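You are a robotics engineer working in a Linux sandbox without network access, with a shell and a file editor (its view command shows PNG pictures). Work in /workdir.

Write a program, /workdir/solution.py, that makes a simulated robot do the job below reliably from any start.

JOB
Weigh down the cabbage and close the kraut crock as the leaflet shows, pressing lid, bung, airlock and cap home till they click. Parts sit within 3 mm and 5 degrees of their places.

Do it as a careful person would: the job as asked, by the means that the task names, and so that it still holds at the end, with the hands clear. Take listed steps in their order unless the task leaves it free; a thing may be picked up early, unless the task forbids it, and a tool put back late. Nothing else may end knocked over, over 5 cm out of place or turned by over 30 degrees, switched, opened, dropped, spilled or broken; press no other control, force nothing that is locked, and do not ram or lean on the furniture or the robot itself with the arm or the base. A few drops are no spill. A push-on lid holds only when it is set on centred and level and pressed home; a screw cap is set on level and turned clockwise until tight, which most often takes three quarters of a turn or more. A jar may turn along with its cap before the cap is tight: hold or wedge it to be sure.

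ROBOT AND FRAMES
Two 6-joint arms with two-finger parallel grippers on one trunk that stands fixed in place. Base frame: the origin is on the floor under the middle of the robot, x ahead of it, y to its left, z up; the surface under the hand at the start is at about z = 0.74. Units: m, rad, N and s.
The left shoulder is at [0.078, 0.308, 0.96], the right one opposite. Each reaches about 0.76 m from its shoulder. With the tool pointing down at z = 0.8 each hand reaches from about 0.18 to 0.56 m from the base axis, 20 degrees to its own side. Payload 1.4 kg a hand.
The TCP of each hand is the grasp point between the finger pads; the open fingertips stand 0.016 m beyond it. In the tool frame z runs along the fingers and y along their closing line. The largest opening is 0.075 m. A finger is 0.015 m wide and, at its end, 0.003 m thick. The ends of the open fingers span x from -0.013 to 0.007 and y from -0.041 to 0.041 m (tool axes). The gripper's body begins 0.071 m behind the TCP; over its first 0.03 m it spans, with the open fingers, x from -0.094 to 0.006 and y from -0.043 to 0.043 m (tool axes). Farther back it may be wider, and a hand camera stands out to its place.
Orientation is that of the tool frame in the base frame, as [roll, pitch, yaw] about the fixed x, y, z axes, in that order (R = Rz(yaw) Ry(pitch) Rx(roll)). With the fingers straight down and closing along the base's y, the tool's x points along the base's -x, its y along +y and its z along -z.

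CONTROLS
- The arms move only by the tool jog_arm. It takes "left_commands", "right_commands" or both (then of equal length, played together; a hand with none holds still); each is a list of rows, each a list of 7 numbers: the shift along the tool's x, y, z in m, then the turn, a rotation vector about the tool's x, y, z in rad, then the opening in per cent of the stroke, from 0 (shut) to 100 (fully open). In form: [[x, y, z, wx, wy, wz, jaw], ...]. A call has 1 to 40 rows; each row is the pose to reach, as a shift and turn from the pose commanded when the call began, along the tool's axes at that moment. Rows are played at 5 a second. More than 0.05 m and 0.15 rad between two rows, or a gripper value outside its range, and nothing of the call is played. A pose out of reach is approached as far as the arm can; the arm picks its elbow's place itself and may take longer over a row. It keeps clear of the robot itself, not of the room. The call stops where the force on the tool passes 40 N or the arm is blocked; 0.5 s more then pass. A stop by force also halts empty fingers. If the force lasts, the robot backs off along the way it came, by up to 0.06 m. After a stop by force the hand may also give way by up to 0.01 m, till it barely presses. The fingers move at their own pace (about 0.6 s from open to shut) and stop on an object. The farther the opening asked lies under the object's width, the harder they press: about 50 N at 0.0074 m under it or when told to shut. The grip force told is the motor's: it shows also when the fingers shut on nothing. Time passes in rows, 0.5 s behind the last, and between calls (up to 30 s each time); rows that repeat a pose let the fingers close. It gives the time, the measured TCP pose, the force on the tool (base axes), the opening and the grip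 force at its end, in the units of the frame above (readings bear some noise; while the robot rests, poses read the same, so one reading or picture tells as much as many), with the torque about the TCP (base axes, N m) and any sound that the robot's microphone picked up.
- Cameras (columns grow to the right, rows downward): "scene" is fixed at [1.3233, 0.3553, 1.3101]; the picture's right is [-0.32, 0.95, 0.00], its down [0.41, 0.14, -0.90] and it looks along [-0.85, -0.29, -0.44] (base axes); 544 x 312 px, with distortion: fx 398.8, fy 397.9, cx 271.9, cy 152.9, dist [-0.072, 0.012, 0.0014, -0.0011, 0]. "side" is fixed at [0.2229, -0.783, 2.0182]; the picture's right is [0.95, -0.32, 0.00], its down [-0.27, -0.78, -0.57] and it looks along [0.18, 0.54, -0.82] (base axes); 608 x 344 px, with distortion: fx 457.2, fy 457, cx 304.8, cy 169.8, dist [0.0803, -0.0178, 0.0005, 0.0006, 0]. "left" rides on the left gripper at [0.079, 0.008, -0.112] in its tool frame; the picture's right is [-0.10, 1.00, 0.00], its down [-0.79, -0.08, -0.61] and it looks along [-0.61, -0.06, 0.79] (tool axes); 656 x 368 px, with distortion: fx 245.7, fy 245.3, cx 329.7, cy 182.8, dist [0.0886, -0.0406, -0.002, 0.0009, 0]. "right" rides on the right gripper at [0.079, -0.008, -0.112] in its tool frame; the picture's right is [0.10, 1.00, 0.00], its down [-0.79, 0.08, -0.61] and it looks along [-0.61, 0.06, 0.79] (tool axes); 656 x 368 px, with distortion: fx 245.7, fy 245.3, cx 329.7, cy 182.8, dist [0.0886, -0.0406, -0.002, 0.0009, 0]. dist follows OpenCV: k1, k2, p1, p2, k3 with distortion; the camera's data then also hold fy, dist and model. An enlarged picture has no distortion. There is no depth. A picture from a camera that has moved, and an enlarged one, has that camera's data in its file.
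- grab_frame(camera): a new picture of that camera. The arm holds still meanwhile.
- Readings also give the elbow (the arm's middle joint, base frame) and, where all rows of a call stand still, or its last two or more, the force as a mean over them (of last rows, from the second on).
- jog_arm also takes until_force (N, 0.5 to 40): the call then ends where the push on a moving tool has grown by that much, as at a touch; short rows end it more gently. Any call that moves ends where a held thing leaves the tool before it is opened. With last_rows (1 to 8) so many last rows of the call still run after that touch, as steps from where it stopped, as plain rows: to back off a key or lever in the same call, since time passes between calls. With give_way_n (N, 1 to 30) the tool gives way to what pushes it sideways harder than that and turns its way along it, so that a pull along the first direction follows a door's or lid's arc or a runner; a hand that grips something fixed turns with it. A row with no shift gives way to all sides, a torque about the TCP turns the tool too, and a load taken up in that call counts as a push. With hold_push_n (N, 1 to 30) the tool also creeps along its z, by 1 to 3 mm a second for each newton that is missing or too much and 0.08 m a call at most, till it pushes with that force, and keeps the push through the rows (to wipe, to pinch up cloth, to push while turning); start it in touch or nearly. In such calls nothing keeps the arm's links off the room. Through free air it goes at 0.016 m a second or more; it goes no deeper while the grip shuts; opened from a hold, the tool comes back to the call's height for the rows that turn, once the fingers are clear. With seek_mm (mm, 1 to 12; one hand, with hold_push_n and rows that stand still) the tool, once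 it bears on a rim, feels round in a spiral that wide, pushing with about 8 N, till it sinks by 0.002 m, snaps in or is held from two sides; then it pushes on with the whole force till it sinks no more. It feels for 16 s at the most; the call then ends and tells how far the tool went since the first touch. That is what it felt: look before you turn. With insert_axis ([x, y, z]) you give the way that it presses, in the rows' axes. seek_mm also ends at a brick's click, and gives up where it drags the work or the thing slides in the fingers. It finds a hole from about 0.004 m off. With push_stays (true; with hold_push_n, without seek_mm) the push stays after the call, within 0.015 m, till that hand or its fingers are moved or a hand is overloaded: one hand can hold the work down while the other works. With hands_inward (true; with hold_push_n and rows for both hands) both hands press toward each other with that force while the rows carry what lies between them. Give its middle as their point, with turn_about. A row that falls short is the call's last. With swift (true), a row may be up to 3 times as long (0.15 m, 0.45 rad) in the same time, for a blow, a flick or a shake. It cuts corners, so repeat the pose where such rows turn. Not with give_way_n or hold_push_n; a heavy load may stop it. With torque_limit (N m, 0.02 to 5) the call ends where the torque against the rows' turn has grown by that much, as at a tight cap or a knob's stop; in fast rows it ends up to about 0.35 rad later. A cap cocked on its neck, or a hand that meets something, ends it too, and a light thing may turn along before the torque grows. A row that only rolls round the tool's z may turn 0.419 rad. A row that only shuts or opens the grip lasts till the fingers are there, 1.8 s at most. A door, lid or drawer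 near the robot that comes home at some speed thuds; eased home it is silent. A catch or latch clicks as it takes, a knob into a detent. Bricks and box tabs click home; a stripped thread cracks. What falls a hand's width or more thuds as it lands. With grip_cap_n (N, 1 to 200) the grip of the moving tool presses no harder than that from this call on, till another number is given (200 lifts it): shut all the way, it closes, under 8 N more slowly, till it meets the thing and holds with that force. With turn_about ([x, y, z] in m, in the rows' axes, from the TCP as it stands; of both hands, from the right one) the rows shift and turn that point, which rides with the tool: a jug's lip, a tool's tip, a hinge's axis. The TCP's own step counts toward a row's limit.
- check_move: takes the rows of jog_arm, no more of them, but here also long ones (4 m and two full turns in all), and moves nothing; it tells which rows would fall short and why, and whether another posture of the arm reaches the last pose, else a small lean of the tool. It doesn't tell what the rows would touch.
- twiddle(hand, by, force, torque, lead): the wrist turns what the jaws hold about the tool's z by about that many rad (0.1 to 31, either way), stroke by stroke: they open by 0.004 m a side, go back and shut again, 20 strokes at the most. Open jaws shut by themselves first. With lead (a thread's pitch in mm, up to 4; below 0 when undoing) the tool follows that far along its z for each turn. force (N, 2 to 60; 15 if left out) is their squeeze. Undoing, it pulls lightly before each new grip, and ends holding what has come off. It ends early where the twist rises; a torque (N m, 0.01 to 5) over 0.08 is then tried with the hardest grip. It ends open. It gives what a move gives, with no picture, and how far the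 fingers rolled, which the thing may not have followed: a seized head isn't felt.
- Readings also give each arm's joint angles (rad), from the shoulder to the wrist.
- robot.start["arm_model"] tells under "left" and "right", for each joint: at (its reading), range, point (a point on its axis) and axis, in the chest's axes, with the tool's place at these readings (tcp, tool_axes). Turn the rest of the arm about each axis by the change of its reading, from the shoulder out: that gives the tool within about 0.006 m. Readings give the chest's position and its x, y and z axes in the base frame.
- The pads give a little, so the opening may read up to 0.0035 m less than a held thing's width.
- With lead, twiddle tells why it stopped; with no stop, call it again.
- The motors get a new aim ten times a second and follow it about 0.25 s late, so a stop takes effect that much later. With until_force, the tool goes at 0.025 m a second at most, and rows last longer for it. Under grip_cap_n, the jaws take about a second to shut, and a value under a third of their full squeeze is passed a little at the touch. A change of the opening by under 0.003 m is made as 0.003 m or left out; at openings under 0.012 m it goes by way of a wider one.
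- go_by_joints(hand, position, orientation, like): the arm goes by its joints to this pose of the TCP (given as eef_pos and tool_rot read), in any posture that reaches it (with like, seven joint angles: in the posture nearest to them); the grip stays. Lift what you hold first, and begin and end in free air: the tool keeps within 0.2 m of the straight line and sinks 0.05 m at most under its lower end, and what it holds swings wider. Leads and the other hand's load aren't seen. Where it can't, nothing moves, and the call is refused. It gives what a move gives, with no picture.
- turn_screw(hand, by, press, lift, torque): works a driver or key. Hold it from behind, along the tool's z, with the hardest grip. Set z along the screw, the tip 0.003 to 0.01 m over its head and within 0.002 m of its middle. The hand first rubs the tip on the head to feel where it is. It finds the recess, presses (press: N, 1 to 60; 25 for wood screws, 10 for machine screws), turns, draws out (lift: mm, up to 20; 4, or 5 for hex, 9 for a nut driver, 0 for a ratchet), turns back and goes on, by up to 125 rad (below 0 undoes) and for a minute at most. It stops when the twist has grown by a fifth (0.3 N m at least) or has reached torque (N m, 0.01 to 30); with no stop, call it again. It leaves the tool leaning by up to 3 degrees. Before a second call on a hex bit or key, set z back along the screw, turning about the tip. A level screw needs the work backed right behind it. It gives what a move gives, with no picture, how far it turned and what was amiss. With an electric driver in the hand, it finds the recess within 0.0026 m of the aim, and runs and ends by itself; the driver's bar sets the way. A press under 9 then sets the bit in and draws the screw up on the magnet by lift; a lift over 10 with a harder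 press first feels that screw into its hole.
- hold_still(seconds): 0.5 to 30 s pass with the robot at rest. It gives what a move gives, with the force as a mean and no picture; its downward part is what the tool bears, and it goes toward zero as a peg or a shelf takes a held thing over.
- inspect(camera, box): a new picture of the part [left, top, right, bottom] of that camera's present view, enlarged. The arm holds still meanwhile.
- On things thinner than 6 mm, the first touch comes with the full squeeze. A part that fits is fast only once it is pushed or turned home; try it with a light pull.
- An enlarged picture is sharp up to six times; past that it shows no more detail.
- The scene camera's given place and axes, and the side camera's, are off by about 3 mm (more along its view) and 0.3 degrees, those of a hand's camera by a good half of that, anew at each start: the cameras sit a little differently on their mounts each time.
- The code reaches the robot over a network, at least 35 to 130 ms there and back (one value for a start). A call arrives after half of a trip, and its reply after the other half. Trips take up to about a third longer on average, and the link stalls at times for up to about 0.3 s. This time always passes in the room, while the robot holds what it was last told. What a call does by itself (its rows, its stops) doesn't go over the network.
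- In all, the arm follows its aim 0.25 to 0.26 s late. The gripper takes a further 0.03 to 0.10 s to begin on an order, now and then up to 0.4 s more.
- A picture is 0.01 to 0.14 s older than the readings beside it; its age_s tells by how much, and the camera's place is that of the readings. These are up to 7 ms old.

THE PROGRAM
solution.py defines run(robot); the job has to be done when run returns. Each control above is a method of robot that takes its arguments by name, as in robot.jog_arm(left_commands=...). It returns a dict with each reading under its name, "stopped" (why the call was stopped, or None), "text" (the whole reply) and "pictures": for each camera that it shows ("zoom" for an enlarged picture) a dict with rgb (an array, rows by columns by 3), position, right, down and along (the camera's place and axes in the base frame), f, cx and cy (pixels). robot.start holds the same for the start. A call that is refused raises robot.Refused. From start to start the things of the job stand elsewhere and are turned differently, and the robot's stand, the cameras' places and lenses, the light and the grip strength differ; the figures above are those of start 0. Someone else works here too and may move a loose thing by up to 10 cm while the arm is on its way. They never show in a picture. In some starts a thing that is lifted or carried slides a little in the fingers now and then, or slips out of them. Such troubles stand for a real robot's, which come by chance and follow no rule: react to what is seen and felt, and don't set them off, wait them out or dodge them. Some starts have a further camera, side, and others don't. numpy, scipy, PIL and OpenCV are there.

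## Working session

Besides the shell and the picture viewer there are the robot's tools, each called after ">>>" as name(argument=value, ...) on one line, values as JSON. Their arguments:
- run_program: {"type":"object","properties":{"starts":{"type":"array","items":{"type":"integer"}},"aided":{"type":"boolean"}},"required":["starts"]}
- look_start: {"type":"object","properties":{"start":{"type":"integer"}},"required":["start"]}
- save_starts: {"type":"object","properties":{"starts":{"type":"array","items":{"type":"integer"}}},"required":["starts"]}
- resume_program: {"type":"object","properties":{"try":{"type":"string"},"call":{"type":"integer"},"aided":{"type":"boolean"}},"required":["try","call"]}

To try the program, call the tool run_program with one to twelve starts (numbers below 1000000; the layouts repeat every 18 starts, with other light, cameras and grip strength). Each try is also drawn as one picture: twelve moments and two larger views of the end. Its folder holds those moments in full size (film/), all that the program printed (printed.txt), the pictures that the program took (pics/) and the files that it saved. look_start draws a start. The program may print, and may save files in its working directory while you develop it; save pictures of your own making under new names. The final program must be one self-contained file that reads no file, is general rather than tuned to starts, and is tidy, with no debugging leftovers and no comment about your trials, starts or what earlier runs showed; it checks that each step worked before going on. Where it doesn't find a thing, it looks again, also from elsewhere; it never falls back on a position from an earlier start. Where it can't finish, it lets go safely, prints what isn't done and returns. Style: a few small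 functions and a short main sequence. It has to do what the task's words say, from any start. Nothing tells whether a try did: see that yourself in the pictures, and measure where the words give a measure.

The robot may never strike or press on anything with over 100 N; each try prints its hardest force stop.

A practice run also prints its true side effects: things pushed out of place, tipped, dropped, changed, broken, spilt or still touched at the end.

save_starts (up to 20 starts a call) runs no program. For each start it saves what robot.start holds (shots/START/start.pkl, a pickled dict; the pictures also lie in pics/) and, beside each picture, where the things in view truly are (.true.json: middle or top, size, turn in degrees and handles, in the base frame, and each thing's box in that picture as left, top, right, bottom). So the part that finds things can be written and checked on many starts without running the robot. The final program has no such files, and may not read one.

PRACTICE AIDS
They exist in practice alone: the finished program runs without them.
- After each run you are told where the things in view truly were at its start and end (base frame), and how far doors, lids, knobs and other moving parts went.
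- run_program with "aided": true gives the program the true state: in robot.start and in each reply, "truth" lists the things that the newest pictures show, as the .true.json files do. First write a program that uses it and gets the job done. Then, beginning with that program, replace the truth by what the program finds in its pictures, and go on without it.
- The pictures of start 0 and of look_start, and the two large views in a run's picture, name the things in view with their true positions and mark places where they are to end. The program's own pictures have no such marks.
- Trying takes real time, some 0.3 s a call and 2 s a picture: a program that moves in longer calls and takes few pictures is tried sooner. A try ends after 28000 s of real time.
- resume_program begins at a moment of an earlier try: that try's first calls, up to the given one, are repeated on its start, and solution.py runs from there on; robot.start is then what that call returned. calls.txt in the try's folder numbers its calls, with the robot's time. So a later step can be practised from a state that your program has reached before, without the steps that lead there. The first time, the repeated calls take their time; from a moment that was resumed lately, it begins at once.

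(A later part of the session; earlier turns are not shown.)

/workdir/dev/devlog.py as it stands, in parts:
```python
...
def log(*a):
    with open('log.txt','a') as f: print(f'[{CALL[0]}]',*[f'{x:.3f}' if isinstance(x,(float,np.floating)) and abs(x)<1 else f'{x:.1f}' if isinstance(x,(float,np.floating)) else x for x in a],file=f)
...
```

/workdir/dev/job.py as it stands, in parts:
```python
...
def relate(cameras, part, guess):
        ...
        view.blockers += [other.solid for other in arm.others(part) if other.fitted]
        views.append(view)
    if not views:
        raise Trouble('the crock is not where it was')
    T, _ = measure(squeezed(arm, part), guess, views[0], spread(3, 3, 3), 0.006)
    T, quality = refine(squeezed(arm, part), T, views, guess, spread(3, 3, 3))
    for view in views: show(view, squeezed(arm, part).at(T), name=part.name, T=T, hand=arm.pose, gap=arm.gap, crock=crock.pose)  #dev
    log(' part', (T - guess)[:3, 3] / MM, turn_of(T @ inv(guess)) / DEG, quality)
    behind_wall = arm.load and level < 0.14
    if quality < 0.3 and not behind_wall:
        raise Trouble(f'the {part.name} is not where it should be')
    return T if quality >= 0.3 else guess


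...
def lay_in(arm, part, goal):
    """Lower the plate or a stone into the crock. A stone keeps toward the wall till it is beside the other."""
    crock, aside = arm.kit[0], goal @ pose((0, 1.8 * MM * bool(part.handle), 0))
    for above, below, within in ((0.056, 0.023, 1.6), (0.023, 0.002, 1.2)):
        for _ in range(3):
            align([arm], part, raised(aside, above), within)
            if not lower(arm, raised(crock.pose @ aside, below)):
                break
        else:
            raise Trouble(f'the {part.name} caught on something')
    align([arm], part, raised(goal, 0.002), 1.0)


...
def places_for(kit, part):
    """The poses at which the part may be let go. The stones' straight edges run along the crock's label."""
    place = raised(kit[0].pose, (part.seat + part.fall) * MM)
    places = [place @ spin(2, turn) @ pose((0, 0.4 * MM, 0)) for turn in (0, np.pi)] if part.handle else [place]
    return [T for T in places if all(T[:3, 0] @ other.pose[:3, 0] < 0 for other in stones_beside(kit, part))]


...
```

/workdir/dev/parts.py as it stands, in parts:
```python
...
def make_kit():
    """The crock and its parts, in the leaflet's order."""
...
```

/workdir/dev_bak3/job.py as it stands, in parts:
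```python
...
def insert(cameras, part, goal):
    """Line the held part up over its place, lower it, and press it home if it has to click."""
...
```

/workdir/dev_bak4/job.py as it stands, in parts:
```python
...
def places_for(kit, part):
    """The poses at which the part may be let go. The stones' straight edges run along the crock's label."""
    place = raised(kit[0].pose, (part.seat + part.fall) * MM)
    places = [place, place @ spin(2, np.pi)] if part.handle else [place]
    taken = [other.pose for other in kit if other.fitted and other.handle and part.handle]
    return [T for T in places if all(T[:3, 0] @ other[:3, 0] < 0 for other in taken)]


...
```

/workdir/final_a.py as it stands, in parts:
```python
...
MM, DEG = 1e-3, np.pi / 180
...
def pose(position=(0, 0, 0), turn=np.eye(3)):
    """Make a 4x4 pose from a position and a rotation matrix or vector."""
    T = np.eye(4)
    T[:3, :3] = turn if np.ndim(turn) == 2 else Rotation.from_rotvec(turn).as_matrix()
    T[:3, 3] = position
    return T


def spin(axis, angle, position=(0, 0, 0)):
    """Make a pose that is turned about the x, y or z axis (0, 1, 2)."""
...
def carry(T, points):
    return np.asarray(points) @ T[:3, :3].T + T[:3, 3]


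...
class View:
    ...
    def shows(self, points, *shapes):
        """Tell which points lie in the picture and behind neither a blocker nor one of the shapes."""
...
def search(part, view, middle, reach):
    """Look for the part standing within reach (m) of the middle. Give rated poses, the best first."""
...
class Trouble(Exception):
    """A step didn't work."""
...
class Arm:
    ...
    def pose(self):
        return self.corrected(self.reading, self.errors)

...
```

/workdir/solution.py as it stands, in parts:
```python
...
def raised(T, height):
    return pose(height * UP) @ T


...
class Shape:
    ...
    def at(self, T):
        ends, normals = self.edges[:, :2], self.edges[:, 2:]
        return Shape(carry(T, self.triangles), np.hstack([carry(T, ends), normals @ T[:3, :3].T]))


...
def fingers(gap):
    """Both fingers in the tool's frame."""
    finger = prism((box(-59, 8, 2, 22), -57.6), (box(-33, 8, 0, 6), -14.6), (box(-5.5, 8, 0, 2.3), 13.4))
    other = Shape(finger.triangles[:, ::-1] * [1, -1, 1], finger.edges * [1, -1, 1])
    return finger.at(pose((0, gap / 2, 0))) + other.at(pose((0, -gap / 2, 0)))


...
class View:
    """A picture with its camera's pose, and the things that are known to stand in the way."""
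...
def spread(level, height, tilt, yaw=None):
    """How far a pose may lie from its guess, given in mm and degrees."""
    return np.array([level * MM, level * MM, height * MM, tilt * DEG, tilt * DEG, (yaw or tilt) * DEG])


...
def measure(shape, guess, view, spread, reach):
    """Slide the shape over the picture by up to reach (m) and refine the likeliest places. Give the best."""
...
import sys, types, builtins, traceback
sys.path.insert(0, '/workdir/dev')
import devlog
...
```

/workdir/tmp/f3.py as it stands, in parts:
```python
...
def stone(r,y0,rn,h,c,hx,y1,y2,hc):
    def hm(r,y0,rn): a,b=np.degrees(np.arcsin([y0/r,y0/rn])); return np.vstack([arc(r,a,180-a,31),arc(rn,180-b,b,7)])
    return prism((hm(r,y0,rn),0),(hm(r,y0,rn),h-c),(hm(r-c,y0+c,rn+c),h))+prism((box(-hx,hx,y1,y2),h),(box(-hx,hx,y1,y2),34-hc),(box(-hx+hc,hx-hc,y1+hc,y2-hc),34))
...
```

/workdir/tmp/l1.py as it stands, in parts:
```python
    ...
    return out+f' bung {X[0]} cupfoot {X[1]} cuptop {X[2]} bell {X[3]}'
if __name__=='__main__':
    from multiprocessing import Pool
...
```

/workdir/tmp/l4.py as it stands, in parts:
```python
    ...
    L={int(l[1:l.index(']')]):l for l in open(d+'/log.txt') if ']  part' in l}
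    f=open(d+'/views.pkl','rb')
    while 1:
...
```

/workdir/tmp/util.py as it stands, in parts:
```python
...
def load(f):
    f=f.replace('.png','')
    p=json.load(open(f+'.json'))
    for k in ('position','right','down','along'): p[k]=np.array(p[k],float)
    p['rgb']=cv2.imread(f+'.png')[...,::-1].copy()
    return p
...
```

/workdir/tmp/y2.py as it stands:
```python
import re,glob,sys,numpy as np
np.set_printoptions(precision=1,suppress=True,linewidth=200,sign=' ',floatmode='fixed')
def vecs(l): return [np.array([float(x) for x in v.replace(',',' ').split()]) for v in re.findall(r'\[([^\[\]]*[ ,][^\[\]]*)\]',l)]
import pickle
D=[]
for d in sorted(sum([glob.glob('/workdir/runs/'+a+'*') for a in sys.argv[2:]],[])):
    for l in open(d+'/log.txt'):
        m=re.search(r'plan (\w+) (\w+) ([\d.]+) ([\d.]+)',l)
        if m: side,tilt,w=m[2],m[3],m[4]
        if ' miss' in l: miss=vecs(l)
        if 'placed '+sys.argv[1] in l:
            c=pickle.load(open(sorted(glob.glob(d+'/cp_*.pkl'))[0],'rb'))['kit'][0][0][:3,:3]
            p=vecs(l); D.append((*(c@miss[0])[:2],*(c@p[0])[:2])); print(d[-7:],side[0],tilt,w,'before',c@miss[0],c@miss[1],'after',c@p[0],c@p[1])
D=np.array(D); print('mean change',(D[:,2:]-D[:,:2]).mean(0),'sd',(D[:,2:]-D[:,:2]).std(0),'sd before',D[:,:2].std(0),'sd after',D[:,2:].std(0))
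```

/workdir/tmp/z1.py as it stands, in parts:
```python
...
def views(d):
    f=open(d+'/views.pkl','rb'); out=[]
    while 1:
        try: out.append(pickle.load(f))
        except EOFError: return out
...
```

```bash
cd /workdir && cat > tmp/l5.py <<'E'
import sys,glob,re,numpy as np
np.set_printoptions(precision=1,suppress=True,linewidth=200,sign=' ',floatmode='fixed')
def vecs(l): return [np.array([float(x) for x in v.replace(',',' ').split()]) for v in re.findall(r'\[([^\[\]]*[ ,][^\[\]]*)\]',l)]
R={}
for d in sorted(sum([glob.glob('/workdir/runs/'+a+'*') for a in sys.argv[1:]],[])):
    part=None
    for l in open(d+'/log.txt'):
        m=re.search(r'plan (\w+) (\w+) ([\d.]+)',l)
        if m: part=m[1]; side=m[2]; stage=0; first=True; low=False
        elif part and ' lower' in l:
            if not low: stage+=1
            low=True; first=True
        elif part and ' socket '+side in l:
            low=False; a,b=vecs(l); R.setdefault((part,min(stage,2),first),[]).append((np.hypot(*a[:2]),np.hypot(*b[:2]),d[-7:],l[:5])); first=False
for k in sorted(R):
    a=np.array([r[:2] for r in R[k]]); print(k,len(a),'shift',np.percentile(a[:,0],[50,90,98,100]),'tilt',np.percentile(a[:,1],[50,90,98,100]))
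E
python3 tmp/l5.py 028 031 033 036
```

```text
('bell', 0, False) 55 shift [ 0.5  1.8  2.5  3.2] tilt [ 0.3  0.6  0.7  0.8]
('bell', 0, True) 32 shift [ 2.2  4.1  4.9  5.0] tilt [ 0.3  0.6  0.7  0.7]
('bell', 1, False) 84 shift [ 1.0  1.8  4.2  5.3] tilt [ 0.4  0.9  1.1  1.3]
('bell', 1, True) 32 shift [ 2.5  4.5  4.8  4.9] tilt [ 0.4  0.9  1.1  1.3]
('bung', 0, False) 54 shift [ 0.6  1.5  2.3  2.6] tilt [ 0.3  0.4  0.4  0.4]
('bung', 0, True) 32 shift [ 1.0  2.6  2.8  2.8] tilt [ 0.3  0.4  0.5  0.5]
('cap', 0, False) 63 shift [ 0.6  2.1  2.5  2.6] tilt [ 0.5  0.8  1.5  1.5]
('cap', 0, True) 32 shift [ 1.1  2.5  3.8  4.0] tilt [ 0.5  0.9  1.2  1.3]
('cap', 1, False) 1 shift [ 1.0  1.0  1.0  1.0] tilt [ 1.0  1.0  1.0  1.0]
('cap', 1, True) 1 shift [ 2.3  2.3  2.3  2.3] tilt [ 0.9  0.9  0.9  0.9]
('cup', 0, False) 50 shift [ 0.7  1.4  1.7  2.1] tilt [ 0.2  1.6  2.0  2.1]
('cup', 0, True) 32 shift [ 1.5  2.7  3.6  4.9] tilt [ 0.2  1.0  1.8  2.0]
('cup', 1, False) 4 shift [ 0.5  0.9  1.0  1.0] tilt [ 0.3  0.5  0.5  0.5]
('cup', 1, True) 2 shift [ 1.0  1.1  1.2  1.2] tilt [ 0.2  0.2  0.2  0.2]
('lid', 0, False) 48 shift [ 0.5  2.0  2.2  2.9] tilt [ 0.1  0.2  0.2  0.2]
('lid', 0, True) 32 shift [ 1.9  3.2  3.7  4.0] tilt [ 0.1  0.2  0.3  0.3]
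('plate', 0, False) 35 shift [ 0.5  1.0  1.6  1.7] tilt [ 0.2  0.3  0.3  0.3]
('plate', 0, True) 34 shift [ 1.4  2.2  2.8  3.1] tilt [ 0.1  0.2  0.3  0.3]
('plate', 1, False) 55 shift [ 1.0  1.8  2.0  2.4] tilt [ 0.1  0.2  0.3  0.3]
('plate', 1, True) 34 shift [ 1.1  2.1  2.8  2.8] tilt [ 0.1  0.2  0.3  0.4]
('plate', 2, False) 84 shift [ 1.0  2.3  3.0  4.0] tilt [ 0.2  0.3  0.4  0.6]
('plate', 2, True) 34 shift [ 0.7  1.5  2.3  2.6] tilt [ 0.1  0.3  0.5  0.8]
('stone', 0, False) 92 shift [ 0.4  1.7  2.4  2.9] tilt [ 0.3  0.6  0.9  0.9]
('stone', 0, True) 71 shift [ 1.9  3.5  4.0  4.5] tilt [ 0.3  0.8  1.0  1.1]
('stone', 1, False) 111 shift [ 0.6  1.5  2.4  2.5] tilt [ 0.3  0.4  0.6  0.6]
('stone', 1, True) 70 shift [ 0.8  1.9  2.5  2.5] tilt [ 0.3  0.4  0.5  0.5]
('stone', 2, False) 244 shift [ 0.8  2.3  3.3  5.0] tilt [ 0.2  0.4  0.5  0.9]
('stone', 2, True) 71 shift [ 0.9  1.7  2.1  2.2] tilt [ 0.3  0.4  0.5  0.5]
```

```bash
cd /workdir && python3 - <<'E'
def sub(f,a,b):
    s=open(f).read(); assert s.count(a)==1,(f,a,s.count(a)); open(f,'w').write(s.replace(a,b))
sub('dev/job.py',"""    behind_wall = arm.load and level < 0.14
    if quality < 0.3 and not behind_wall:
        raise Trouble(f'the {part.name} is not where it should be')
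    return T if quality >= 0.3 else guess
""","""    if arm.load and level < 0.14:                  # the crock's wall may hide too much of it
        shown = views[0].shows(carry(T, part.shape.edges[:, 0])).mean()
        return T if quality >= 0.3 and shown > 0.08 else guess
    if quality < 0.3:
        raise Trouble(f'the {part.name} is not where it should be')
    return T
""")
sub('dev/job.py',"""    crock, aside = arm.kit[0], goal @ pose((0, 1.8 * MM * bool(part.handle), 0))
""","""    crock = arm.kit[0]
    aside, goal = (goal @ pose((0, outward * MM * bool(part.handle), 0)) for outward in (2.2, 0.3))
""")
sub('dev/job.py',"""    places = [place @ spin(2, turn) @ pose((0, 0.4 * MM, 0)) for turn in (0, np.pi)] if part.handle else [place]
""","""    places = [place, place @ spin(2, np.pi)] if part.handle else [place]
""")
E
python3 build.py final && cp solution.py final_b.py && awk 'length>120' solution.py | wc -l && python3 -m pyflakes solution.py 2>&1 | head -3; diff final_a.py final_b.py
```

```text
1133 lines
0
python3.13: No module named pyflakes
414a415
> SPLAY = 0.1 * MM                                                        # of the tool outward, for each N it bears
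446c447
<     return forward(base, q - force * levers * COMPLIANCE)
---
>     return pose(toward(q[0], -force * SPLAY)) @ forward(base, q - force * levers * COMPLIANCE)
526c527,528
<         points = hand_points(self.gap)
---
>         """The room that the hand and its load have at this pose, to the parts and to the arm's own shoulder."""
>         points = carry(T, hand_points(self.gap))
528,529c530,531
<             points = np.vstack([points, carry(inv(self.grip), self.load.shape.edges[::3, 0])])
<         return clearance(carry(T, points), self.others(self.load))
---
>             points = np.vstack([points, carry(T @ inv(self.grip), self.load.shape.edges[::3, 0])])
>         return min(clearance(points, self.others(self.load)), norm(points - self.base, axis=1).min() - 0.04)
920c922,923
<     The crock and all that is in it are moved to where the first camera sees the socket."""
---
>     The crock and all that is in it are moved to where the first camera sees the socket at the part's level,
>     or farther down for a part that is to fall, since the socket may lean."""
922c925
<     level = (guess - crock.pose)[2, 3]
---
>     level = (guess - crock.pose)[2, 3] - 1.5 * part.fall * MM
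946,947c949,952
<     behind_wall = arm.load and level < 0.14
<     if quality < 0.3 and not behind_wall:
---
>     if arm.load and level < 0.14:                  # the crock's wall may hide too much of it
>         shown = views[0].shows(carry(T, part.shape.edges[:, 0])).mean()
>         return T if quality >= 0.3 and shown > 0.08 else guess
>     if quality < 0.3:
949c954
<     return T if quality >= 0.3 else guess
---
>     return T
970c975,976
<     crock, aside = arm.kit[0], goal @ pose((0, 1.8 * MM * bool(part.handle), 0))
---
>     crock = arm.kit[0]
>     aside, goal = (goal @ pose((0, outward * MM * bool(part.handle), 0)) for outward in (2.2, 0.3))
1005c1011,1015
<     return norm(shift) < (3 if part.fall else 2.2) and norm(turn) < 2.8
---
>     if part.fall and norm(shift) < 6 and norm(turn) < 5:
>         if norm(shift) > 3:
>             print(f'The {part.name} is in, but {norm(shift):.1f} mm off centre, and too deep to be gripped again.')
>         return True
>     return norm(shift) < 2.2 and norm(turn) < 2.8
1016c1026
<     places = [place @ spin(2, turn) @ pose((0, 0.4 * MM, 0)) for turn in (0, np.pi)] if part.handle else [place]
---
>     places = [place, place @ spin(2, np.pi)] if part.handle else [place]
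```

>>> run_program(starts=[20005,20016,20019,20020,20021,20022,20026,20028,20030,20031,20032,20033])

```text
start 20005: the program ran to its end; ended at 610 s after 367 calls; force stops 0; side effects: none; picture: runs/037_start20005/film.png
truly, at the start (base frame, m): kraut crock middle [0.336, 0.447, 0.82], turned 0.0 degrees; brine plate middle [0.219, 0.665, 0.762], turned -45.0 degrees; stone weight middle [0.049, 0.616, 0.761], turned 45.0 degrees; stone weight middle [0.127, 0.538, 0.761], turned 45.0 degrees; airlock bell middle [0.559, 0.134, 0.767], turned -45.0 degrees; crock lid middle [0.598, 0.279, 0.762], turned -45.0 degrees; bung middle [0.46, 0.233, 0.758], turned -45.0 degrees; airlock cup middle [0.502, 0.177, 0.783], turned -45.0 degrees; dust cap middle [0.629, 0.127, 0.752], turned -45.0 degrees; crock weights tray middle [0.141, 0.643, 0.747], turned -45.0 degrees
truly, at the end (base frame, m): kraut crock middle [0.336, 0.447, 0.82], turned 0.0 degrees; brine plate middle [0.337, 0.447, 0.863], turned -84.0 degrees; stone weight middle [0.335, 0.478, 0.866], turned -1.0 degrees; stone weight middle [0.335, 0.417, 0.866], turned 179.0 degrees; airlock bell middle [0.336, 0.447, 0.968], turned -5.0 degrees; crock lid middle [0.336, 0.447, 0.909], turned -15.0 degrees; bung middle [0.336, 0.447, 0.927], turned -14.0 degrees; airlock cup middle [0.336, 0.448, 0.958], turned 2.0 degrees; dust cap middle [0.336, 0.448, 0.994], turned -1.0 degrees; crock weights tray middle [0.141, 0.643, 0.747], turned -45.0 degrees
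Looking again, as the left arm stopped in row 4 (left hand): the held thing left the tool; the commanded pose is now the measured one.
The crock is weighed down and closed.

start 20016: the program ran to its end; ended at 537 s after 366 calls; force stops 0; side effects: none; picture: runs/037_start20016/film.png
truly, at the start (base frame, m): kraut crock middle [0.554, 0.012, 0.82], turned -135.0 degrees; brine plate middle [0.625, 0.265, 0.762], turned -90.0 degrees; stone weight middle [0.47, 0.351, 0.761], turned 0.0 degrees; stone weight middle [0.47, 0.241, 0.761], turned 0.0 degrees; airlock bell middle [0.491, -0.308, 0.767], turned -176.0 degrees; crock lid middle [0.598, -0.253, 0.762], turned -86.0 degrees; bung middle [0.464, -0.197, 0.758], turned -86.0 degrees; airlock cup middle [0.459, -0.267, 0.783], turned -86.0 degrees; dust cap middle [0.521, -0.388, 0.752], turned -86.0 degrees; crock weights tray middle [0.555, 0.305, 0.747], turned -90.0 degrees
truly, at the end (base frame, m): kraut crock middle [0.554, 0.012, 0.82], turned -135.0 degrees; brine plate middle [0.554, 0.012, 0.863], turned -117.0 degrees; stone weight middle [0.576, -0.009, 0.866], turned -132.0 degrees; stone weight middle [0.532, 0.034, 0.866], turned 46.0 degrees; airlock bell middle [0.555, 0.012, 0.968], turned -143.0 degrees; crock lid middle [0.554, 0.012, 0.909], turned -39.0 degrees; bung middle [0.554, 0.012, 0.927], turned -69.0 degrees; airlock cup middle [0.554, 0.012, 0.958], turned -58.0 degrees; dust cap middle [0.555, 0.012, 0.994], turned -43.0 degrees; airlock parts tray middle [0.535, -0.287, 0.751], turned -86.0 degrees; crock weights tray middle [0.555, 0.305, 0.747], turned -90.0 degrees; folded blue t-shirt middle [0.549, 0.726, 0.789], turned 90.0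 degrees; folded blue t-shirt middle [0.533, 0.725, 0.769], turned 91.0 degrees
The crock is weighed down and closed.

start 20019: the program ran to its end; ended at 583 s after 362 calls; force stops 0; side effects: none; picture: runs/037_start20019/film.png
truly, at the start (base frame, m): kraut crock middle [0.54, 0.022, 0.82], turned 37.0 degrees; brine plate middle [0.675, 0.265, 0.762], turned -90.0 degrees; stone weight middle [0.52, 0.351, 0.761], turned 0.0 degrees; stone weight middle [0.52, 0.241, 0.761], turned 0.0 degrees; airlock bell middle [0.54, -0.35, 0.767], turned -90.0 degrees; crock lid middle [0.669, -0.255, 0.762], turned 81.0 degrees; bung middle [0.54, -0.21, 0.758], turned -90.0 degrees; airlock cup middle [0.53, -0.28, 0.783], turned -90.0 degrees; dust cap middle [0.585, -0.405, 0.752], turned -90.0 degrees; crock weights tray middle [0.605, 0.305, 0.747], turned -90.0 degrees
truly, at the end (base frame, m): kraut crock middle [0.54, 0.022, 0.82], turned 37.0 degrees; brine plate middle [0.543, 0.021, 0.863], turned -116.0 degrees; stone weight middle [0.522, 0.047, 0.866], turned 36.0 degrees; stone weight middle [0.558, -0.003, 0.866], turned -144.0 degrees; airlock bell middle [0.541, 0.022, 0.968], turned -46.0 degrees; crock lid middle [0.54, 0.022, 0.909], turned 130.0 degrees; bung middle [0.54, 0.022, 0.927], turned -68.0 degrees; airlock cup middle [0.541, 0.022, 0.958], turned -58.0 degrees; dust cap middle [0.541, 0.022, 0.994], turned -46.0 degrees
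The crock is weighed down and closed.

start 20020: the program ran to its end; ended at 546 s after 355 calls; force stops 0; side effects: none; picture: runs/037_start20020/film.png
truly, at the start (base frame, m): kraut crock middle [0.56, -0.014, 0.82], turned 51.0 degrees; brine plate middle [0.646, 0.232, 0.762], turned -93.0 degrees; stone weight middle [0.496, 0.327, 0.761], turned -3.0 degrees; stone weight middle [0.489, 0.218, 0.761], turned -3.0 degrees; airlock bell middle [0.535, -0.344, 0.767], turned -88.0 degrees; crock lid middle [0.663, -0.265, 0.762], turned -88.0 degrees; bung middle [0.531, -0.205, 0.758], turned -88.0 degrees; airlock cup middle [0.523, -0.275, 0.783], turned -88.0 degrees; dust cap middle [0.582, -0.398, 0.752], turned -88.0 degrees; crock weights tray middle [0.578, 0.277, 0.747], turned -93.0 degrees
truly, at the end (base frame, m): kraut crock middle [0.56, -0.014, 0.82], turned 51.0 degrees; brine plate middle [0.559, -0.016, 0.863], turned -119.0 degrees; stone weight middle [0.584, -0.034, 0.866], turned -128.0 degrees; stone weight middle [0.535, 0.005, 0.866], turned 51.0 degrees; airlock bell middle [0.561, -0.015, 0.968], turned -51.0 degrees; crock lid middle [0.56, -0.014, 0.909], turned -41.0 degrees; bung middle [0.56, -0.014, 0.927], turned -71.0 degrees; airlock cup middle [0.56, -0.014, 0.958], turned -61.0 degrees; dust cap middle [0.56, -0.014, 0.994], turned -48.0 degrees
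The crock is weighed down and closed.

start 20021: the program ran to its end; ended at 603 s after 392 calls; force stops 0; side effects: none; picture: runs/037_start20021/film.png
truly, at the start (base frame, m): kraut crock middle [0.542, -0.011, 0.82], turned 180.0 degrees; brine plate middle [0.584, 0.215, 0.762], turned -95.0 degrees; stone weight middle [0.437, 0.315, 0.761], turned -5.0 degrees; stone weight middle [0.427, 0.205, 0.761], turned -5.0 degrees; airlock bell middle [0.49, -0.35, 0.767], turned -90.0 degrees; crock lid middle [0.62, -0.275, 0.762], turned -90.0 degrees; bung middle [0.49, -0.21, 0.758], turned -90.0 degrees; airlock cup middle [0.48, -0.28, 0.783], turned -90.0 degrees; dust cap middle [0.535, -0.405, 0.752], turned -90.0 degrees; crock weights tray middle [0.518, 0.261, 0.747], turned -95.0 degrees
truly, at the end (base frame, m): kraut crock middle [0.542, -0.011, 0.82], turned 180.0 degrees; brine plate middle [0.541, -0.011, 0.863], turned -126.0 degrees; stone weight middle [0.541, -0.042, 0.866], turned 179.0 degrees; stone weight middle [0.541, 0.019, 0.866], turned -1.0 degrees; airlock bell middle [0.543, -0.013, 0.968], turned -46.0 degrees; crock lid middle [0.542, -0.011, 0.909], turned -42.0 degrees; bung middle [0.542, -0.011, 0.927], turned -72.0 degrees; airlock cup middle [0.543, -0.011, 0.958], turned -62.0 degrees; dust cap middle [0.543, -0.011, 0.994], turned -47.0 degrees; crock weights tray middle [0.518, 0.261, 0.747], turned -95.0 degrees; airlock parts tray middle [0.555, -0.305, 0.751], turned -90.0 degrees; folded blue t-shirt middle [0.549, 0.726, 0.789], turned 90.0 degrees
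Looking again, as the plate is not where it should be.
The crock is weighed down and closed.

start 20022: the program ran to its end; ended at 672 s after 463 calls; force stops 0; side effects: none; picture: runs/037_start20022/film.png
truly, at the start (base frame, m): kraut crock middle [0.555, 0.009, 0.82], turned -99.0 degrees; brine plate middle [0.625, 0.265, 0.762], turned -90.0 degrees; stone weight middle [0.47, 0.351, 0.761], turned 0.0 degrees; stone weight middle [0.47, 0.241, 0.761], turned 0.0 degrees; airlock bell middle [0.49, -0.35, 0.767], turned -90.0 degrees; crock lid middle [0.62, -0.275, 0.762], turned -90.0 degrees; bung middle [0.49, -0.21, 0.758], turned -90.0 degrees; airlock cup middle [0.48, -0.28, 0.783], turned -90.0 degrees; dust cap middle [0.535, -0.405, 0.752], turned -90.0 degrees; crock weights tray middle [0.555, 0.305, 0.747], turned -90.0 degrees
truly, at the end (base frame, m): kraut crock middle [0.555, 0.009, 0.82], turned -99.0 degrees; brine plate middle [0.555, 0.009, 0.863], turned -117.0 degrees; stone weight middle [0.584, 0.004, 0.866], turned -99.0 degrees; stone weight middle [0.524, 0.016, 0.866], turned 81.0 degrees; airlock bell middle [0.558, 0.011, 0.968], turned -51.0 degrees; crock lid middle [0.555, 0.009, 0.909], turned -51.0 degrees; bung middle [0.555, 0.009, 0.927], turned -70.0 degrees; airlock cup middle [0.556, 0.01, 0.958], turned -61.0 degrees; dust cap middle [0.556, 0.01, 0.994], turned -46.0 degrees; airlock parts tray middle [0.555, -0.308, 0.751], turned -90.0 degrees; crock weights tray middle [0.555, 0.305, 0.747], turned -90.0 degrees; folded blue t-shirt middle [0.549, 0.726, 0.789], turned 90.0 degrees; folded blue t-shirt middle [0.533, 0.725, 0.769], turned 91.0 degrees
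Looking again, as the stone is not where it should be.
Looking again, as the lid is not where it should be.
The crock is weighed down and closed.

start 20026: the program ran to its end; ended at 597 s after 383 calls; force stops 0; side effects: none; picture: runs/037_start20026/film.png
truly, at the start (base frame, m): kraut crock middle [0.531, 0.061, 0.82], turned 57.0 degrees; brine plate middle [0.675, 0.315, 0.762], turned -90.0 degrees; stone weight middle [0.52, 0.401, 0.761], turned 0.0 degrees; stone weight middle [0.52, 0.291, 0.761], turned 0.0 degrees; airlock bell middle [0.547, -0.288, 0.767], turned -162.0 degrees; crock lid middle [0.651, -0.218, 0.762], turned -86.0 degrees; bung middle [0.517, -0.161, 0.758], turned -86.0 degrees; airlock cup middle [0.511, -0.232, 0.783], turned -86.0 degrees; dust cap middle [0.574, -0.353, 0.752], turned -86.0 degrees; crock weights tray middle [0.605, 0.355, 0.747], turned -90.0 degrees; spacer sleeve middle [0.39, 0.477, 0.581], turned 0.0 degrees
truly, at the end (base frame, m): kraut crock middle [0.531, 0.061, 0.82], turned 57.0 degrees; brine plate middle [0.532, 0.061, 0.863], turned -119.0 degrees; stone weight middle [0.556, 0.044, 0.866], turned -125.0 degrees; stone weight middle [0.506, 0.078, 0.866], turned 55.0 degrees; airlock bell middle [0.532, 0.062, 0.968], turned -125.0 degrees; crock lid middle [0.531, 0.061, 0.909], turned -37.0 degrees; bung middle [0.531, 0.061, 0.927], turned -69.0 degrees; airlock cup middle [0.532, 0.061, 0.958], turned -58.0 degrees; dust cap middle [0.532, 0.062, 0.994], turned -43.0 degrees
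The crock is weighed down and closed.

start 20028: the program ran to its end; ended at 536 s after 344 calls; force stops 0; side effects: none; picture: runs/037_start20028/film.png
truly, at the start (base frame, m): kraut crock middle [0.523, -0.034, 0.82], turned -112.0 degrees; brine plate middle [0.675, 0.265, 0.762], turned -90.0 degrees; stone weight middle [0.52, 0.351, 0.761], turned 0.0 degrees; stone weight middle [0.52, 0.241, 0.761], turned 0.0 degrees; airlock bell middle [0.54, -0.35, 0.767], turned -90.0 degrees; crock lid middle [0.67, -0.275, 0.762], turned -90.0 degrees; bung middle [0.54, -0.21, 0.758], turned -90.0 degrees; airlock cup middle [0.53, -0.28, 0.783], turned -90.0 degrees; dust cap middle [0.585, -0.405, 0.752], turned -90.0 degrees; crock weights tray middle [0.605, 0.305, 0.747], turned -90.0 degrees
truly, at the end (base frame, m): kraut crock middle [0.523, -0.034, 0.82], turned -112.0 degrees; brine plate middle [0.523, -0.034, 0.863], turned -122.0 degrees; stone weight middle [0.551, -0.044, 0.866], turned -110.0 degrees; stone weight middle [0.493, -0.022, 0.866], turned 69.0 degrees; airlock bell middle [0.524, -0.034, 0.968], turned -52.0 degrees; crock lid middle [0.523, -0.034, 0.909], turned -42.0 degrees; bung middle [0.523, -0.034, 0.927], turned -72.0 degrees; airlock cup middle [0.523, -0.034, 0.958], turned -66.0 degrees; dust cap middle [0.523, -0.034, 0.994], turned -50.0 degrees; crock weights tray middle [0.605, 0.305, 0.747], turned -90.0 degrees
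The crock is weighed down and closed.

start 20030: the program ran to its end; ended at 645 s after 412 calls; force stops 0; side effects: none; picture: runs/037_start20030/film.png
truly, at the start (base frame, m): kraut crock middle [0.608, 0.06, 0.82], turned 44.0 degrees; brine plate middle [0.675, 0.315, 0.762], turned -90.0 degrees; stone weight middle [0.52, 0.401, 0.761], turned 0.0 degrees; stone weight middle [0.52, 0.291, 0.761], turned 0.0 degrees; airlock bell middle [0.54, -0.3, 0.767], turned -90.0 degrees; crock lid middle [0.67, -0.225, 0.762], turned -90.0 degrees; bung middle [0.54, -0.16, 0.758], turned -90.0 degrees; airlock cup middle [0.53, -0.23, 0.783], turned -90.0 degrees; dust cap middle [0.585, -0.355, 0.752], turned -90.0 degrees; crock weights tray middle [0.605, 0.355, 0.747], turned -90.0 degrees
truly, at the end (base frame, m): kraut crock middle [0.608, 0.06, 0.82], turned 44.0 degrees; brine plate middle [0.607, 0.06, 0.863], turned -116.0 degrees; stone weight middle [0.628, 0.038, 0.866], turned -135.0 degrees; stone weight middle [0.584, 0.084, 0.866], turned 45.0 degrees; airlock bell middle [0.61, 0.061, 0.968], turned -33.0 degrees; crock lid middle [0.608, 0.06, 0.909], turned -13.0 degrees; bung middle [0.609, 0.06, 0.927], turned -70.0 degrees; airlock cup middle [0.609, 0.06, 0.958], turned -68.0 degrees; dust cap middle [0.609, 0.06, 0.994], turned -27.0 degrees
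Looking again, as the stone is not where it should be.
The crock is weighed down and closed.

start 20031: the program ran to its end; ended at 643 s after 406 calls; force stops 0; side effects: none; picture: runs/037_start20031/film.png
truly, at the start (base frame, m): kraut crock middle [0.561, 0.084, 0.82], turned 57.0 degrees; brine plate middle [0.675, 0.315, 0.762], turned -90.0 degrees; stone weight middle [0.52, 0.401, 0.761], turned 0.0 degrees; stone weight middle [0.52, 0.291, 0.761], turned 0.0 degrees; airlock bell middle [0.535, -0.324, 0.767], turned -123.0 degrees; crock lid middle [0.67, -0.225, 0.762], turned -90.0 degrees; bung middle [0.54, -0.16, 0.758], turned -90.0 degrees; airlock cup middle [0.53, -0.23, 0.783], turned -90.0 degrees; dust cap middle [0.585, -0.355, 0.752], turned -90.0 degrees; crock weights tray middle [0.605, 0.355, 0.747], turned -90.0 degrees
truly, at the end (base frame, m): kraut crock middle [0.561, 0.084, 0.82], turned 57.0 degrees; brine plate middle [0.562, 0.083, 0.863], turned -115.0 degrees; stone weight middle [0.587, 0.068, 0.866], turned -122.0 degrees; stone weight middle [0.535, 0.1, 0.866], turned 57.0 degrees; airlock bell middle [0.561, 0.084, 0.968], turned -81.0 degrees; crock lid middle [0.561, 0.084, 0.909], turned -79.0 degrees; bung middle [0.561, 0.084, 0.927], turned -66.0 degrees; airlock cup middle [0.561, 0.084, 0.958], turned -63.0 degrees; dust cap middle [0.561, 0.084, 0.994], turned -18.0 degrees
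Looking again, as the lid is not where it should be.
Looking again, as the right arm stopped in row 3 (right hand): the held thing left the tool; the commanded pose is now the measured one.
The crock is weighed down and closed.

start 20032: the program ran to its end; ended at 519 s after 353 calls; force stops 0; side effects: none; picture: runs/037_start20032/film.png
truly, at the start (base frame, m): kraut crock middle [0.56, 0.047, 0.82], turned -103.0 degrees; brine plate middle [0.675, 0.265, 0.762], turned -90.0 degrees; stone weight middle [0.52, 0.351, 0.761], turned 0.0 degrees; stone weight middle [0.52, 0.241, 0.761], turned 0.0 degrees; airlock bell middle [0.535, -0.34, 0.767], turned -87.0 degrees; crock lid middle [0.662, -0.24, 0.762], turned 103.0 degrees; bung middle [0.529, -0.201, 0.758], turned -87.0 degrees; airlock cup middle [0.522, -0.271, 0.783], turned -87.0 degrees; dust cap middle [0.583, -0.393, 0.752], turned -87.0 degrees; crock weights tray middle [0.605, 0.305, 0.747], turned -90.0 degrees
truly, at the end (base frame, m): kraut crock middle [0.56, 0.047, 0.82], turned -103.0 degrees; brine plate middle [0.56, 0.047, 0.863], turned -114.0 degrees; stone weight middle [0.59, 0.04, 0.866], turned -102.0 degrees; stone weight middle [0.53, 0.051, 0.866], turned 77.0 degrees; airlock bell middle [0.56, 0.046, 0.968], turned -46.0 degrees; crock lid middle [0.56, 0.047, 0.909], turned 142.0 degrees; bung middle [0.56, 0.047, 0.927], turned -68.0 degrees; airlock cup middle [0.56, 0.047, 0.958], turned -55.0 degrees; dust cap middle [0.56, 0.046, 0.994], turned -43.0 degrees
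The crock is weighed down and closed.

start 20033: the program ran to its end; ended at 585 s after 384 calls; force stops 0; side effects: none; picture: runs/037_start20033/film.png
truly, at the start (base frame, m): kraut crock middle [0.554, -0.057, 0.82], turned 103.0 degrees; brine plate middle [0.629, 0.173, 0.762], turned -89.0 degrees; stone weight middle [0.474, 0.257, 0.761], turned 1.0 degrees; stone weight middle [0.475, 0.147, 0.761], turned 1.0 degrees; airlock bell middle [0.536, -0.387, 0.767], turned 144.0 degrees; crock lid middle [0.639, -0.311, 0.762], turned -88.0 degrees; bung middle [0.506, -0.251, 0.758], turned -88.0 degrees; airlock cup middle [0.499, -0.321, 0.783], turned -88.0 degrees; dust cap middle [0.559, -0.444, 0.752], turned -88.0 degrees; airlock parts tray middle [0.575, -0.343, 0.751], turned -88.0 degrees; crock weights tray middle [0.559, 0.212, 0.747], turned -89.0 degrees
truly, at the end (base frame, m): kraut crock middle [0.554, -0.057, 0.82], turned 103.0 degrees; brine plate middle [0.554, -0.054, 0.863], turned -113.0 degrees; stone weight middle [0.583, -0.05, 0.866], turned -77.0 degrees; stone weight middle [0.524, -0.063, 0.866], turned 103.0 degrees; airlock bell middle [0.555, -0.056, 0.968], turned -178.0 degrees; crock lid middle [0.554, -0.057, 0.909], turned -41.0 degrees; bung middle [0.554, -0.057, 0.927], turned -68.0 degrees; airlock cup middle [0.554, -0.057, 0.958], turned -52.0 degrees; dust cap middle [0.554, -0.057, 0.994], turned -46.0 degrees; folded blue t-shirt middle [0.599, 0.676, 0.789], turned 90.0 degrees
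The crock is weighed down and closed.
```

```bash
cd /workdir && cmp solution.py final_b.py && cat > tmp/l6.py <<'E'
import sys,glob,pickle,re,numpy as np,cv2,builtins
sys.path.insert(0,'/workdir/dev')
builtins.log=builtins.show=lambda *a,**k:None
from parts import *
np.set_printoptions(precision=1,suppress=True,linewidth=200,sign=' ',floatmode='fixed')
kit=make_kit(); crock,plate,stone=[k.shape for k in kit[:3]]
def mk(d):
    T=d['T']; return View(dict(position=T[:3,3],right=T[:3,0],down=T[:3,1],along=T[:3,2],f=d['f'],cx=d['centre'][0]+.5,cy=d['centre'][1]+.5,rgb=cv2.imdecode(d['jpg'],1)))
def one(d):
    calls=[int(l[1:l.index(']')]) for l in open(d+'/log.txt') if re.search('placed (plate|stone)',l)]
    V={};f=open(d+'/views.pkl','rb')
    while 1:
        try: v=pickle.load(f)
        except EOFError: break
        if v['call'] in calls and 'crock' in v['info']: V[v['call']]=v
    out=d[-9:]; stones=[]
    for c in calls:
        v=V[c]; i=v['info']; C=i['crock']; view=mk(v)
        if i['name']=='stone': stones=[S for S in stones if S[:3,0]@i['T'][:3,0]<0]+[i['T']]
        view.blockers=[crock.at(C),fingers(i['gap']).at(i['hand'])]+[stone.at(S) for S in stones]
        if c-1 in calls or c+1 not in calls:
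            T,q=measure(plate,raised(C,.105),view,spread(3,.3,.3),.005)
            out+=f" | {len(stones)} {(T-C)[:2,3]/MM} q{q:.2f}"
    return out
if __name__=='__main__':
    from multiprocessing import Pool
    with Pool(2) as p:
        for o in p.map(one,sorted(sum([glob.glob('/workdir/runs/'+a+'*') for a in sys.argv[1:]],[]))): print(o)
E
OMP_NUM_THREADS=1 python3 tmp/l6.py 031 033_start1 033_start3 036; python3 tmp/y2.py plate 031 036 | tail -1
```

```text
1_start80 | 0 [ 0.5 -0.5] q0.88 | 1 [ 0.4 -0.4] q0.88 | 2 [ 0.2 -0.6] q0.82
1_start81 | 0 [-0.5 -0.5] q0.86 | 1 [-0.6 -0.5] q0.85 | 2 [-0.8 -0.4] q0.81
1_start82 | 0 [ 1.1  0.2] q0.89 | 1 [ 1.0  0.2] q0.90 | 2 [ 0.8  0.3] q0.85
1_start83 | 0 [ 1.8 -0.3] q0.88 | 1 [ 1.8 -0.2] q0.85 | 2 [ 1.5 -0.2] q0.76
1_start84 | 0 [ 0.6 -0.5] q0.89 | 1 [ 0.3 -0.4] q0.75 | 2 [ 0.3 -0.4] q0.83
1_start85 | 0 [ 0.5 -0.0] q0.88 | 1 [ 0.4 -0.0] q0.85 | 2 [ 0.2  0.0] q0.82
1_start87 | 0 [ 0.9 -0.6] q0.89 | 1 [ 0.8 -0.5] q0.91 | 2 [ 0.7 -0.5] q0.82
1_start89 | 0 [ 1.3 -1.0] q0.88 | 1 [ 1.2 -0.7] q0.81 | 2 [ 1.0 -0.8] q0.85
1_start92 | 0 [ 0.5 -0.6] q0.83 | 1 [ 0.4 -0.6] q0.82 | 2 [ 0.1 -0.4] q0.76
1_start93 | 0 [ 0.5  0.3] q0.89 | 1 [ 0.4  0.3] q0.90 | 2 [ 0.3  0.4] q0.77
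1_start95 | 0 [ 0.2 -1.2] q0.88 | 1 [-0.0 -1.1] q0.91 | 2 [-0.0 -1.3] q0.85
1_start96 | 0 [ 0.9  0.4] q0.86 | 1 [ 0.0  0.0] q0.00 | 2 [ 0.5  0.4] q0.74
start1008 | 0 [ 1.0 -1.1] q0.86 | 1 [ 0.7 -1.2] q0.82 | 2 [ 0.7 -1.1] q0.82
start3010 | 0 [ 1.9 -0.6] q0.88 | 1 [ 1.9 -0.6] q0.77 | 2 [ 1.7 -0.5] q0.76
start1008 | 0 [ 1.2 -0.8] q0.89 | 1 [ 0.9 -0.6] q0.80 | 2 [ 0.9 -0.7] q0.78
start3010 | 0 [ 1.7 -1.4] q0.88 | 1 [ 1.6 -1.2] q0.88 | 2 [ 1.5 -1.3] q0.76
start4003 | 0 [ 0.2  1.1] q0.75 | 1 [ 0.1  1.0] q0.67 | 2 [ 0.6  0.5] q0.52
6_start70 | 0 [-0.4  0.2] q0.82 | 1 [-0.7  0.5] q0.81 | 2 [ 0.0  0.4] q0.71 | 2 [-0.3  0.4] q0.79
6_start73 | 0 [ 0.4 -0.9] q0.88 | 1 [ 0.3 -0.8] q0.86 | 2 [ 0.2 -0.9] q0.85
6_start87 | 0 [ 1.2  0.1] q0.86 | 1 [ 1.1  0.1] q0.87 | 2 [ 0.9  0.2] q0.79
6_start89 | 0 [ 0.5 -0.8] q0.89 | 1 [ 0.5 -0.7] q0.82 | 2 [ 0.2 -0.7] q0.86
6_start97 | 0 [-0.2  0.4] q0.70 | 1 [-0.3  0.5] q0.74 | 2 [ 0.4  0.4] q0.53
mean change [-0.1  0.3] sd [ 0.6  0.6] sd before [ 0.3  0.4] sd after [ 0.6  0.7]
```

```bash
cd /workdir && python3 tmp/y2.py plate 031 033_start1 033_start3 036 | sed 's/\] \[[^]]*\] after/] after/' | cut -c1-100; python3 tmp/y2.py stone 036 | cut -c1-125
```

```text
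start80 l 45.0 0.016 before [ 0.4 -0.5  1.0] after [-0.0  0.3  0.8] [ 0.1 -0.1 -0.2]
start81 l 45.0 0.016 before [ 0.3 -0.3 -0.6] after [-0.0  0.8  0.2] [-0.1 -0.1 -0.2]
start82 l 45.0 0.016 before [ 0.7 -0.0  0.4] after [-0.2  1.0  0.1] [-0.1 -0.1  0.0]
start83 l 45.0 0.016 before [ 0.5  0.3 -0.9] after [ 1.3 -0.4  0.4] [ 0.0  0.0 -0.2]
start84 l 45.0 0.016 before [ 0.3  0.1 -0.4] after [-0.1  0.0  0.7] [ 0.1 -0.1  0.0]
start85 l 45.0 0.016 before [ 0.1 -0.4  1.1] after [ 0.8 -0.1  1.0] [-0.1 -0.0  0.0]
start87 l 45.0 0.016 before [ 0.4  0.4  0.8] after [ 0.5  0.6  0.3] [-0.1  0.1 -0.1]
start89 l 45.0 0.016 before [ 0.3 -0.0 -0.2] after [-0.3  1.2  0.2] [ 0.2  0.0  0.4]
start92 l 45.0 0.016 before [ 0.0  0.4  0.8] after [ 0.3  0.6  0.1] [ 0.0  0.1  0.0]
start93 l 45.0 0.016 before [-0.6  0.0  1.5] after [-0.7  0.1  0.7] [-0.1  0.0  0.1]
start95 l 45.0 0.016 before [ 0.0  0.6  0.0] after [ 0.1  0.9  0.8] [-0.1 -0.1 -0.2]
start96 l 45.0 0.016 before [-0.1 -0.3 -1.5] after [ 0.6 -0.8 -0.1] [-0.1  0.3  0.2]
art1008 l 45.0 0.016 before [-0.7  0.0  0.4] after [-0.6  0.1  1.0] [-0.0 -0.1 -0.1]
art3010 l 45.0 0.016 before [ 0.6  0.3  1.3] after [ 0.4  1.2  0.6] [-0.1 -0.0  0.3]
art1008 l 45.0 0.016 before [ 0.3  0.4 -0.2] after [-0.3 -0.3  0.9] [-0.0 -0.1  0.1]
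art3010 l 45.0 0.016 before [ 0.9 -0.1 -0.4] after [ 1.4  1.2  0.4] [-0.1 -0.0  0.2]
art4003 l 0.000 0.016 before [ 0.3  0.2  1.3] after [-0.9  0.3  0.4] [ 0.6  0.9  0.1]
start70 l 45.0 0.016 before [ 0.2  0.5 -0.1] after [ 0.3  1.2  0.5] [-0.2 -0.1  0.0]
start73 l 45.0 0.016 before [-0.2 -0.8 -1.0] after [ 0.3 -0.5  0.4] [ 0.0  0.0 -0.1]
start87 l 45.0 0.016 before [ 0.2  0.7 -0.2] after [ 0.3  1.6 -0.4] [-0.2 -0.2 -0.3]
start89 l 45.0 0.016 before [ 0.7 -0.1 -0.2] after [ 0.2  0.6  0.2] [ 0.2  0.0  0.1]
start97 l 0.000 0.016 before [ 0.5 -0.4 -0.1] after [-0.7 -0.4  0.8] [ 1.1  1.3  0.0]
mean change [-0.1  0.4] sd [ 0.6  0.6] sd before [ 0.4  0.4] sd after [ 0.6  0.7]
art1008 l 45.0 0.040 before [-0.5 -0.8  1.0] [ 0.5  0.1  0.3] after [-1.1  0.4 -0.9] [-0.4  0.6 -0.4]
art1008 l 30.0 0.040 before [-0.3 -0.1  0.2] [-0.1  0.1 -0.2] after [ 1.1  0.5  1.1] [ 0.4 -0.7 -1.3]
art1008 l 30.0 0.040 before [-0.3 -0.1  0.2] [-0.1  0.1 -0.2] after [ 0.6 -0.6 -1.2] [-0.2  0.5 -0.9]
art3010 l 30.0 0.040 before [ 0.2  0.4  0.8] [ 0.1 -0.1  0.0] after [-0.9 -0.0  1.0] [-0.3  0.6 -0.5]
art3010 l 50.0 0.040 before [ 0.1  0.7 -0.9] [ 0.1  0.0 -0.1] after [ 0.2  1.0 -1.2] [ 0.4 -0.6  0.8]
art3010 l 50.0 0.040 before [ 0.1  0.7 -0.9] [ 0.1  0.0 -0.1] after [ 0.1 -0.3 -0.4] [-0.4  0.3 -0.3]
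art4003 l 5.0 0.012 before [ 0.5 -0.2 -0.2] [-0.4 -0.2 -0.1] after [ 0.5 -0.9 -1.0] [-1.1  0.2  0.5]
art4003 l 5.0 0.040 before [-0.4  0.2  1.0] [-0.2 -0.0  0.3] after [-0.1 -0.9 -0.2] [-1.4 -0.5  0.5]
art4003 l 5.0 0.040 before [-0.4  0.2  1.0] [-0.2 -0.0  0.3] after [ 0.5 -1.0 -0.8] [-1.4  0.3  0.9]
start70 l 45.0 0.040 before [ 0.2 -0.1 -0.6] [-0.1  0.1 -0.1] after [-1.1 -0.0 -1.0] [ 0.5 -0.1 -0.4]
start70 l 30.0 0.040 before [-0.1  0.2 -0.5] [ 0.0  0.2  0.0] after [-3.2  0.2  0.1] [-0.5 -0.1  1.0]
start70 l 30.0 0.040 before [-0.1  0.2 -0.5] [ 0.0  0.2  0.0] after [ 2.4 -1.0 -0.2] [ 0.6  0.2  0.6]
start70 l 50.0 0.040 before [-0.6  0.0  0.0] [ 0.1 -0.1 -0.1] after [-1.1 -1.2 -0.8] [ 0.2  0.1  1.3]
start70 l 50.0 0.040 before [-0.6  0.0  0.0] [ 0.1 -0.1 -0.1] after [ 1.5 -0.6 -1.8] [ 0.0  0.2  1.1]
start73 l 35.0 0.012 before [ 0.8 -0.0 -0.1] [ 0.2 -0.2  0.2] after [ 0.7 -0.1 -0.7] [-0.7  0.6  0.2]
start73 r 30.0 0.012 before [ 0.6 -0.0 -1.2] [-0.0 -0.3 -0.1] after [ 1.0 -0.0 -1.3] [-0.4 -0.3 -0.1]
start73 r 30.0 0.012 before [ 0.6 -0.0 -1.2] [-0.0 -0.3 -0.1] after [ 0.7 -0.1 -0.2] [-1.2  0.4  1.7]
start87 l 25.0 0.040 before [-0.2  0.1  1.0] [ 0.1 -0.3  0.2] after [-1.2 -1.2  0.0] [-0.4  0.5 -1.2]
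start87 l 40.0 0.040 before [-0.0 -0.2 -1.2] [-0.1 -0.2 -0.1] after [-0.1 -0.2 -1.0] [ 0.2 -0.4  0.3]
start87 l 40.0 0.040 before [-0.0 -0.2 -1.2] [-0.1 -0.2 -0.1] after [-0.8 -1.2 -0.5] [-0.4  0.4 -1.0]
start89 r 45.0 0.040 before [ 0.6  0.1  0.0] [ 0.1 -0.4 -0.2] after [-1.8  0.6 -1.2] [ 0.4 -0.8  1.9]
start89 r 30.0 0.040 before [ 0.2 -0.2  0.9] [-0.0  0.1  0.3] after [ 0.0 -0.7  0.3] [-0.8  0.1  0.0]
start89 r 30.0 0.040 before [ 0.2 -0.2  0.9] [-0.0  0.1  0.3] after [-0.7  0.7 -0.7] [ 0.6 -0.2  0.5]
start97 l 5.0 0.012 before [-0.0  0.9 -0.5] [-0.1 -0.1  0.1] after [ 0.4  1.1 -1.0] [-1.4  0.2  0.4]
start97 l 5.0 0.040 before [ 0.7  0.0 -1.0] [-0.1  0.4  0.3] after [ 0.9 -1.1 -0.2] [-1.3 -0.6  0.4]
start97 l 5.0 0.040 before [ 0.7  0.0 -1.0] [-0.1  0.4  0.3] after [ 0.2  1.0 -0.4] [-1.8  0.5  0.9]
mean change [-0.1 -0.3] sd [ 1.2  0.7] sd before [ 0.4  0.3] sd after [ 1.1  0.7]
```

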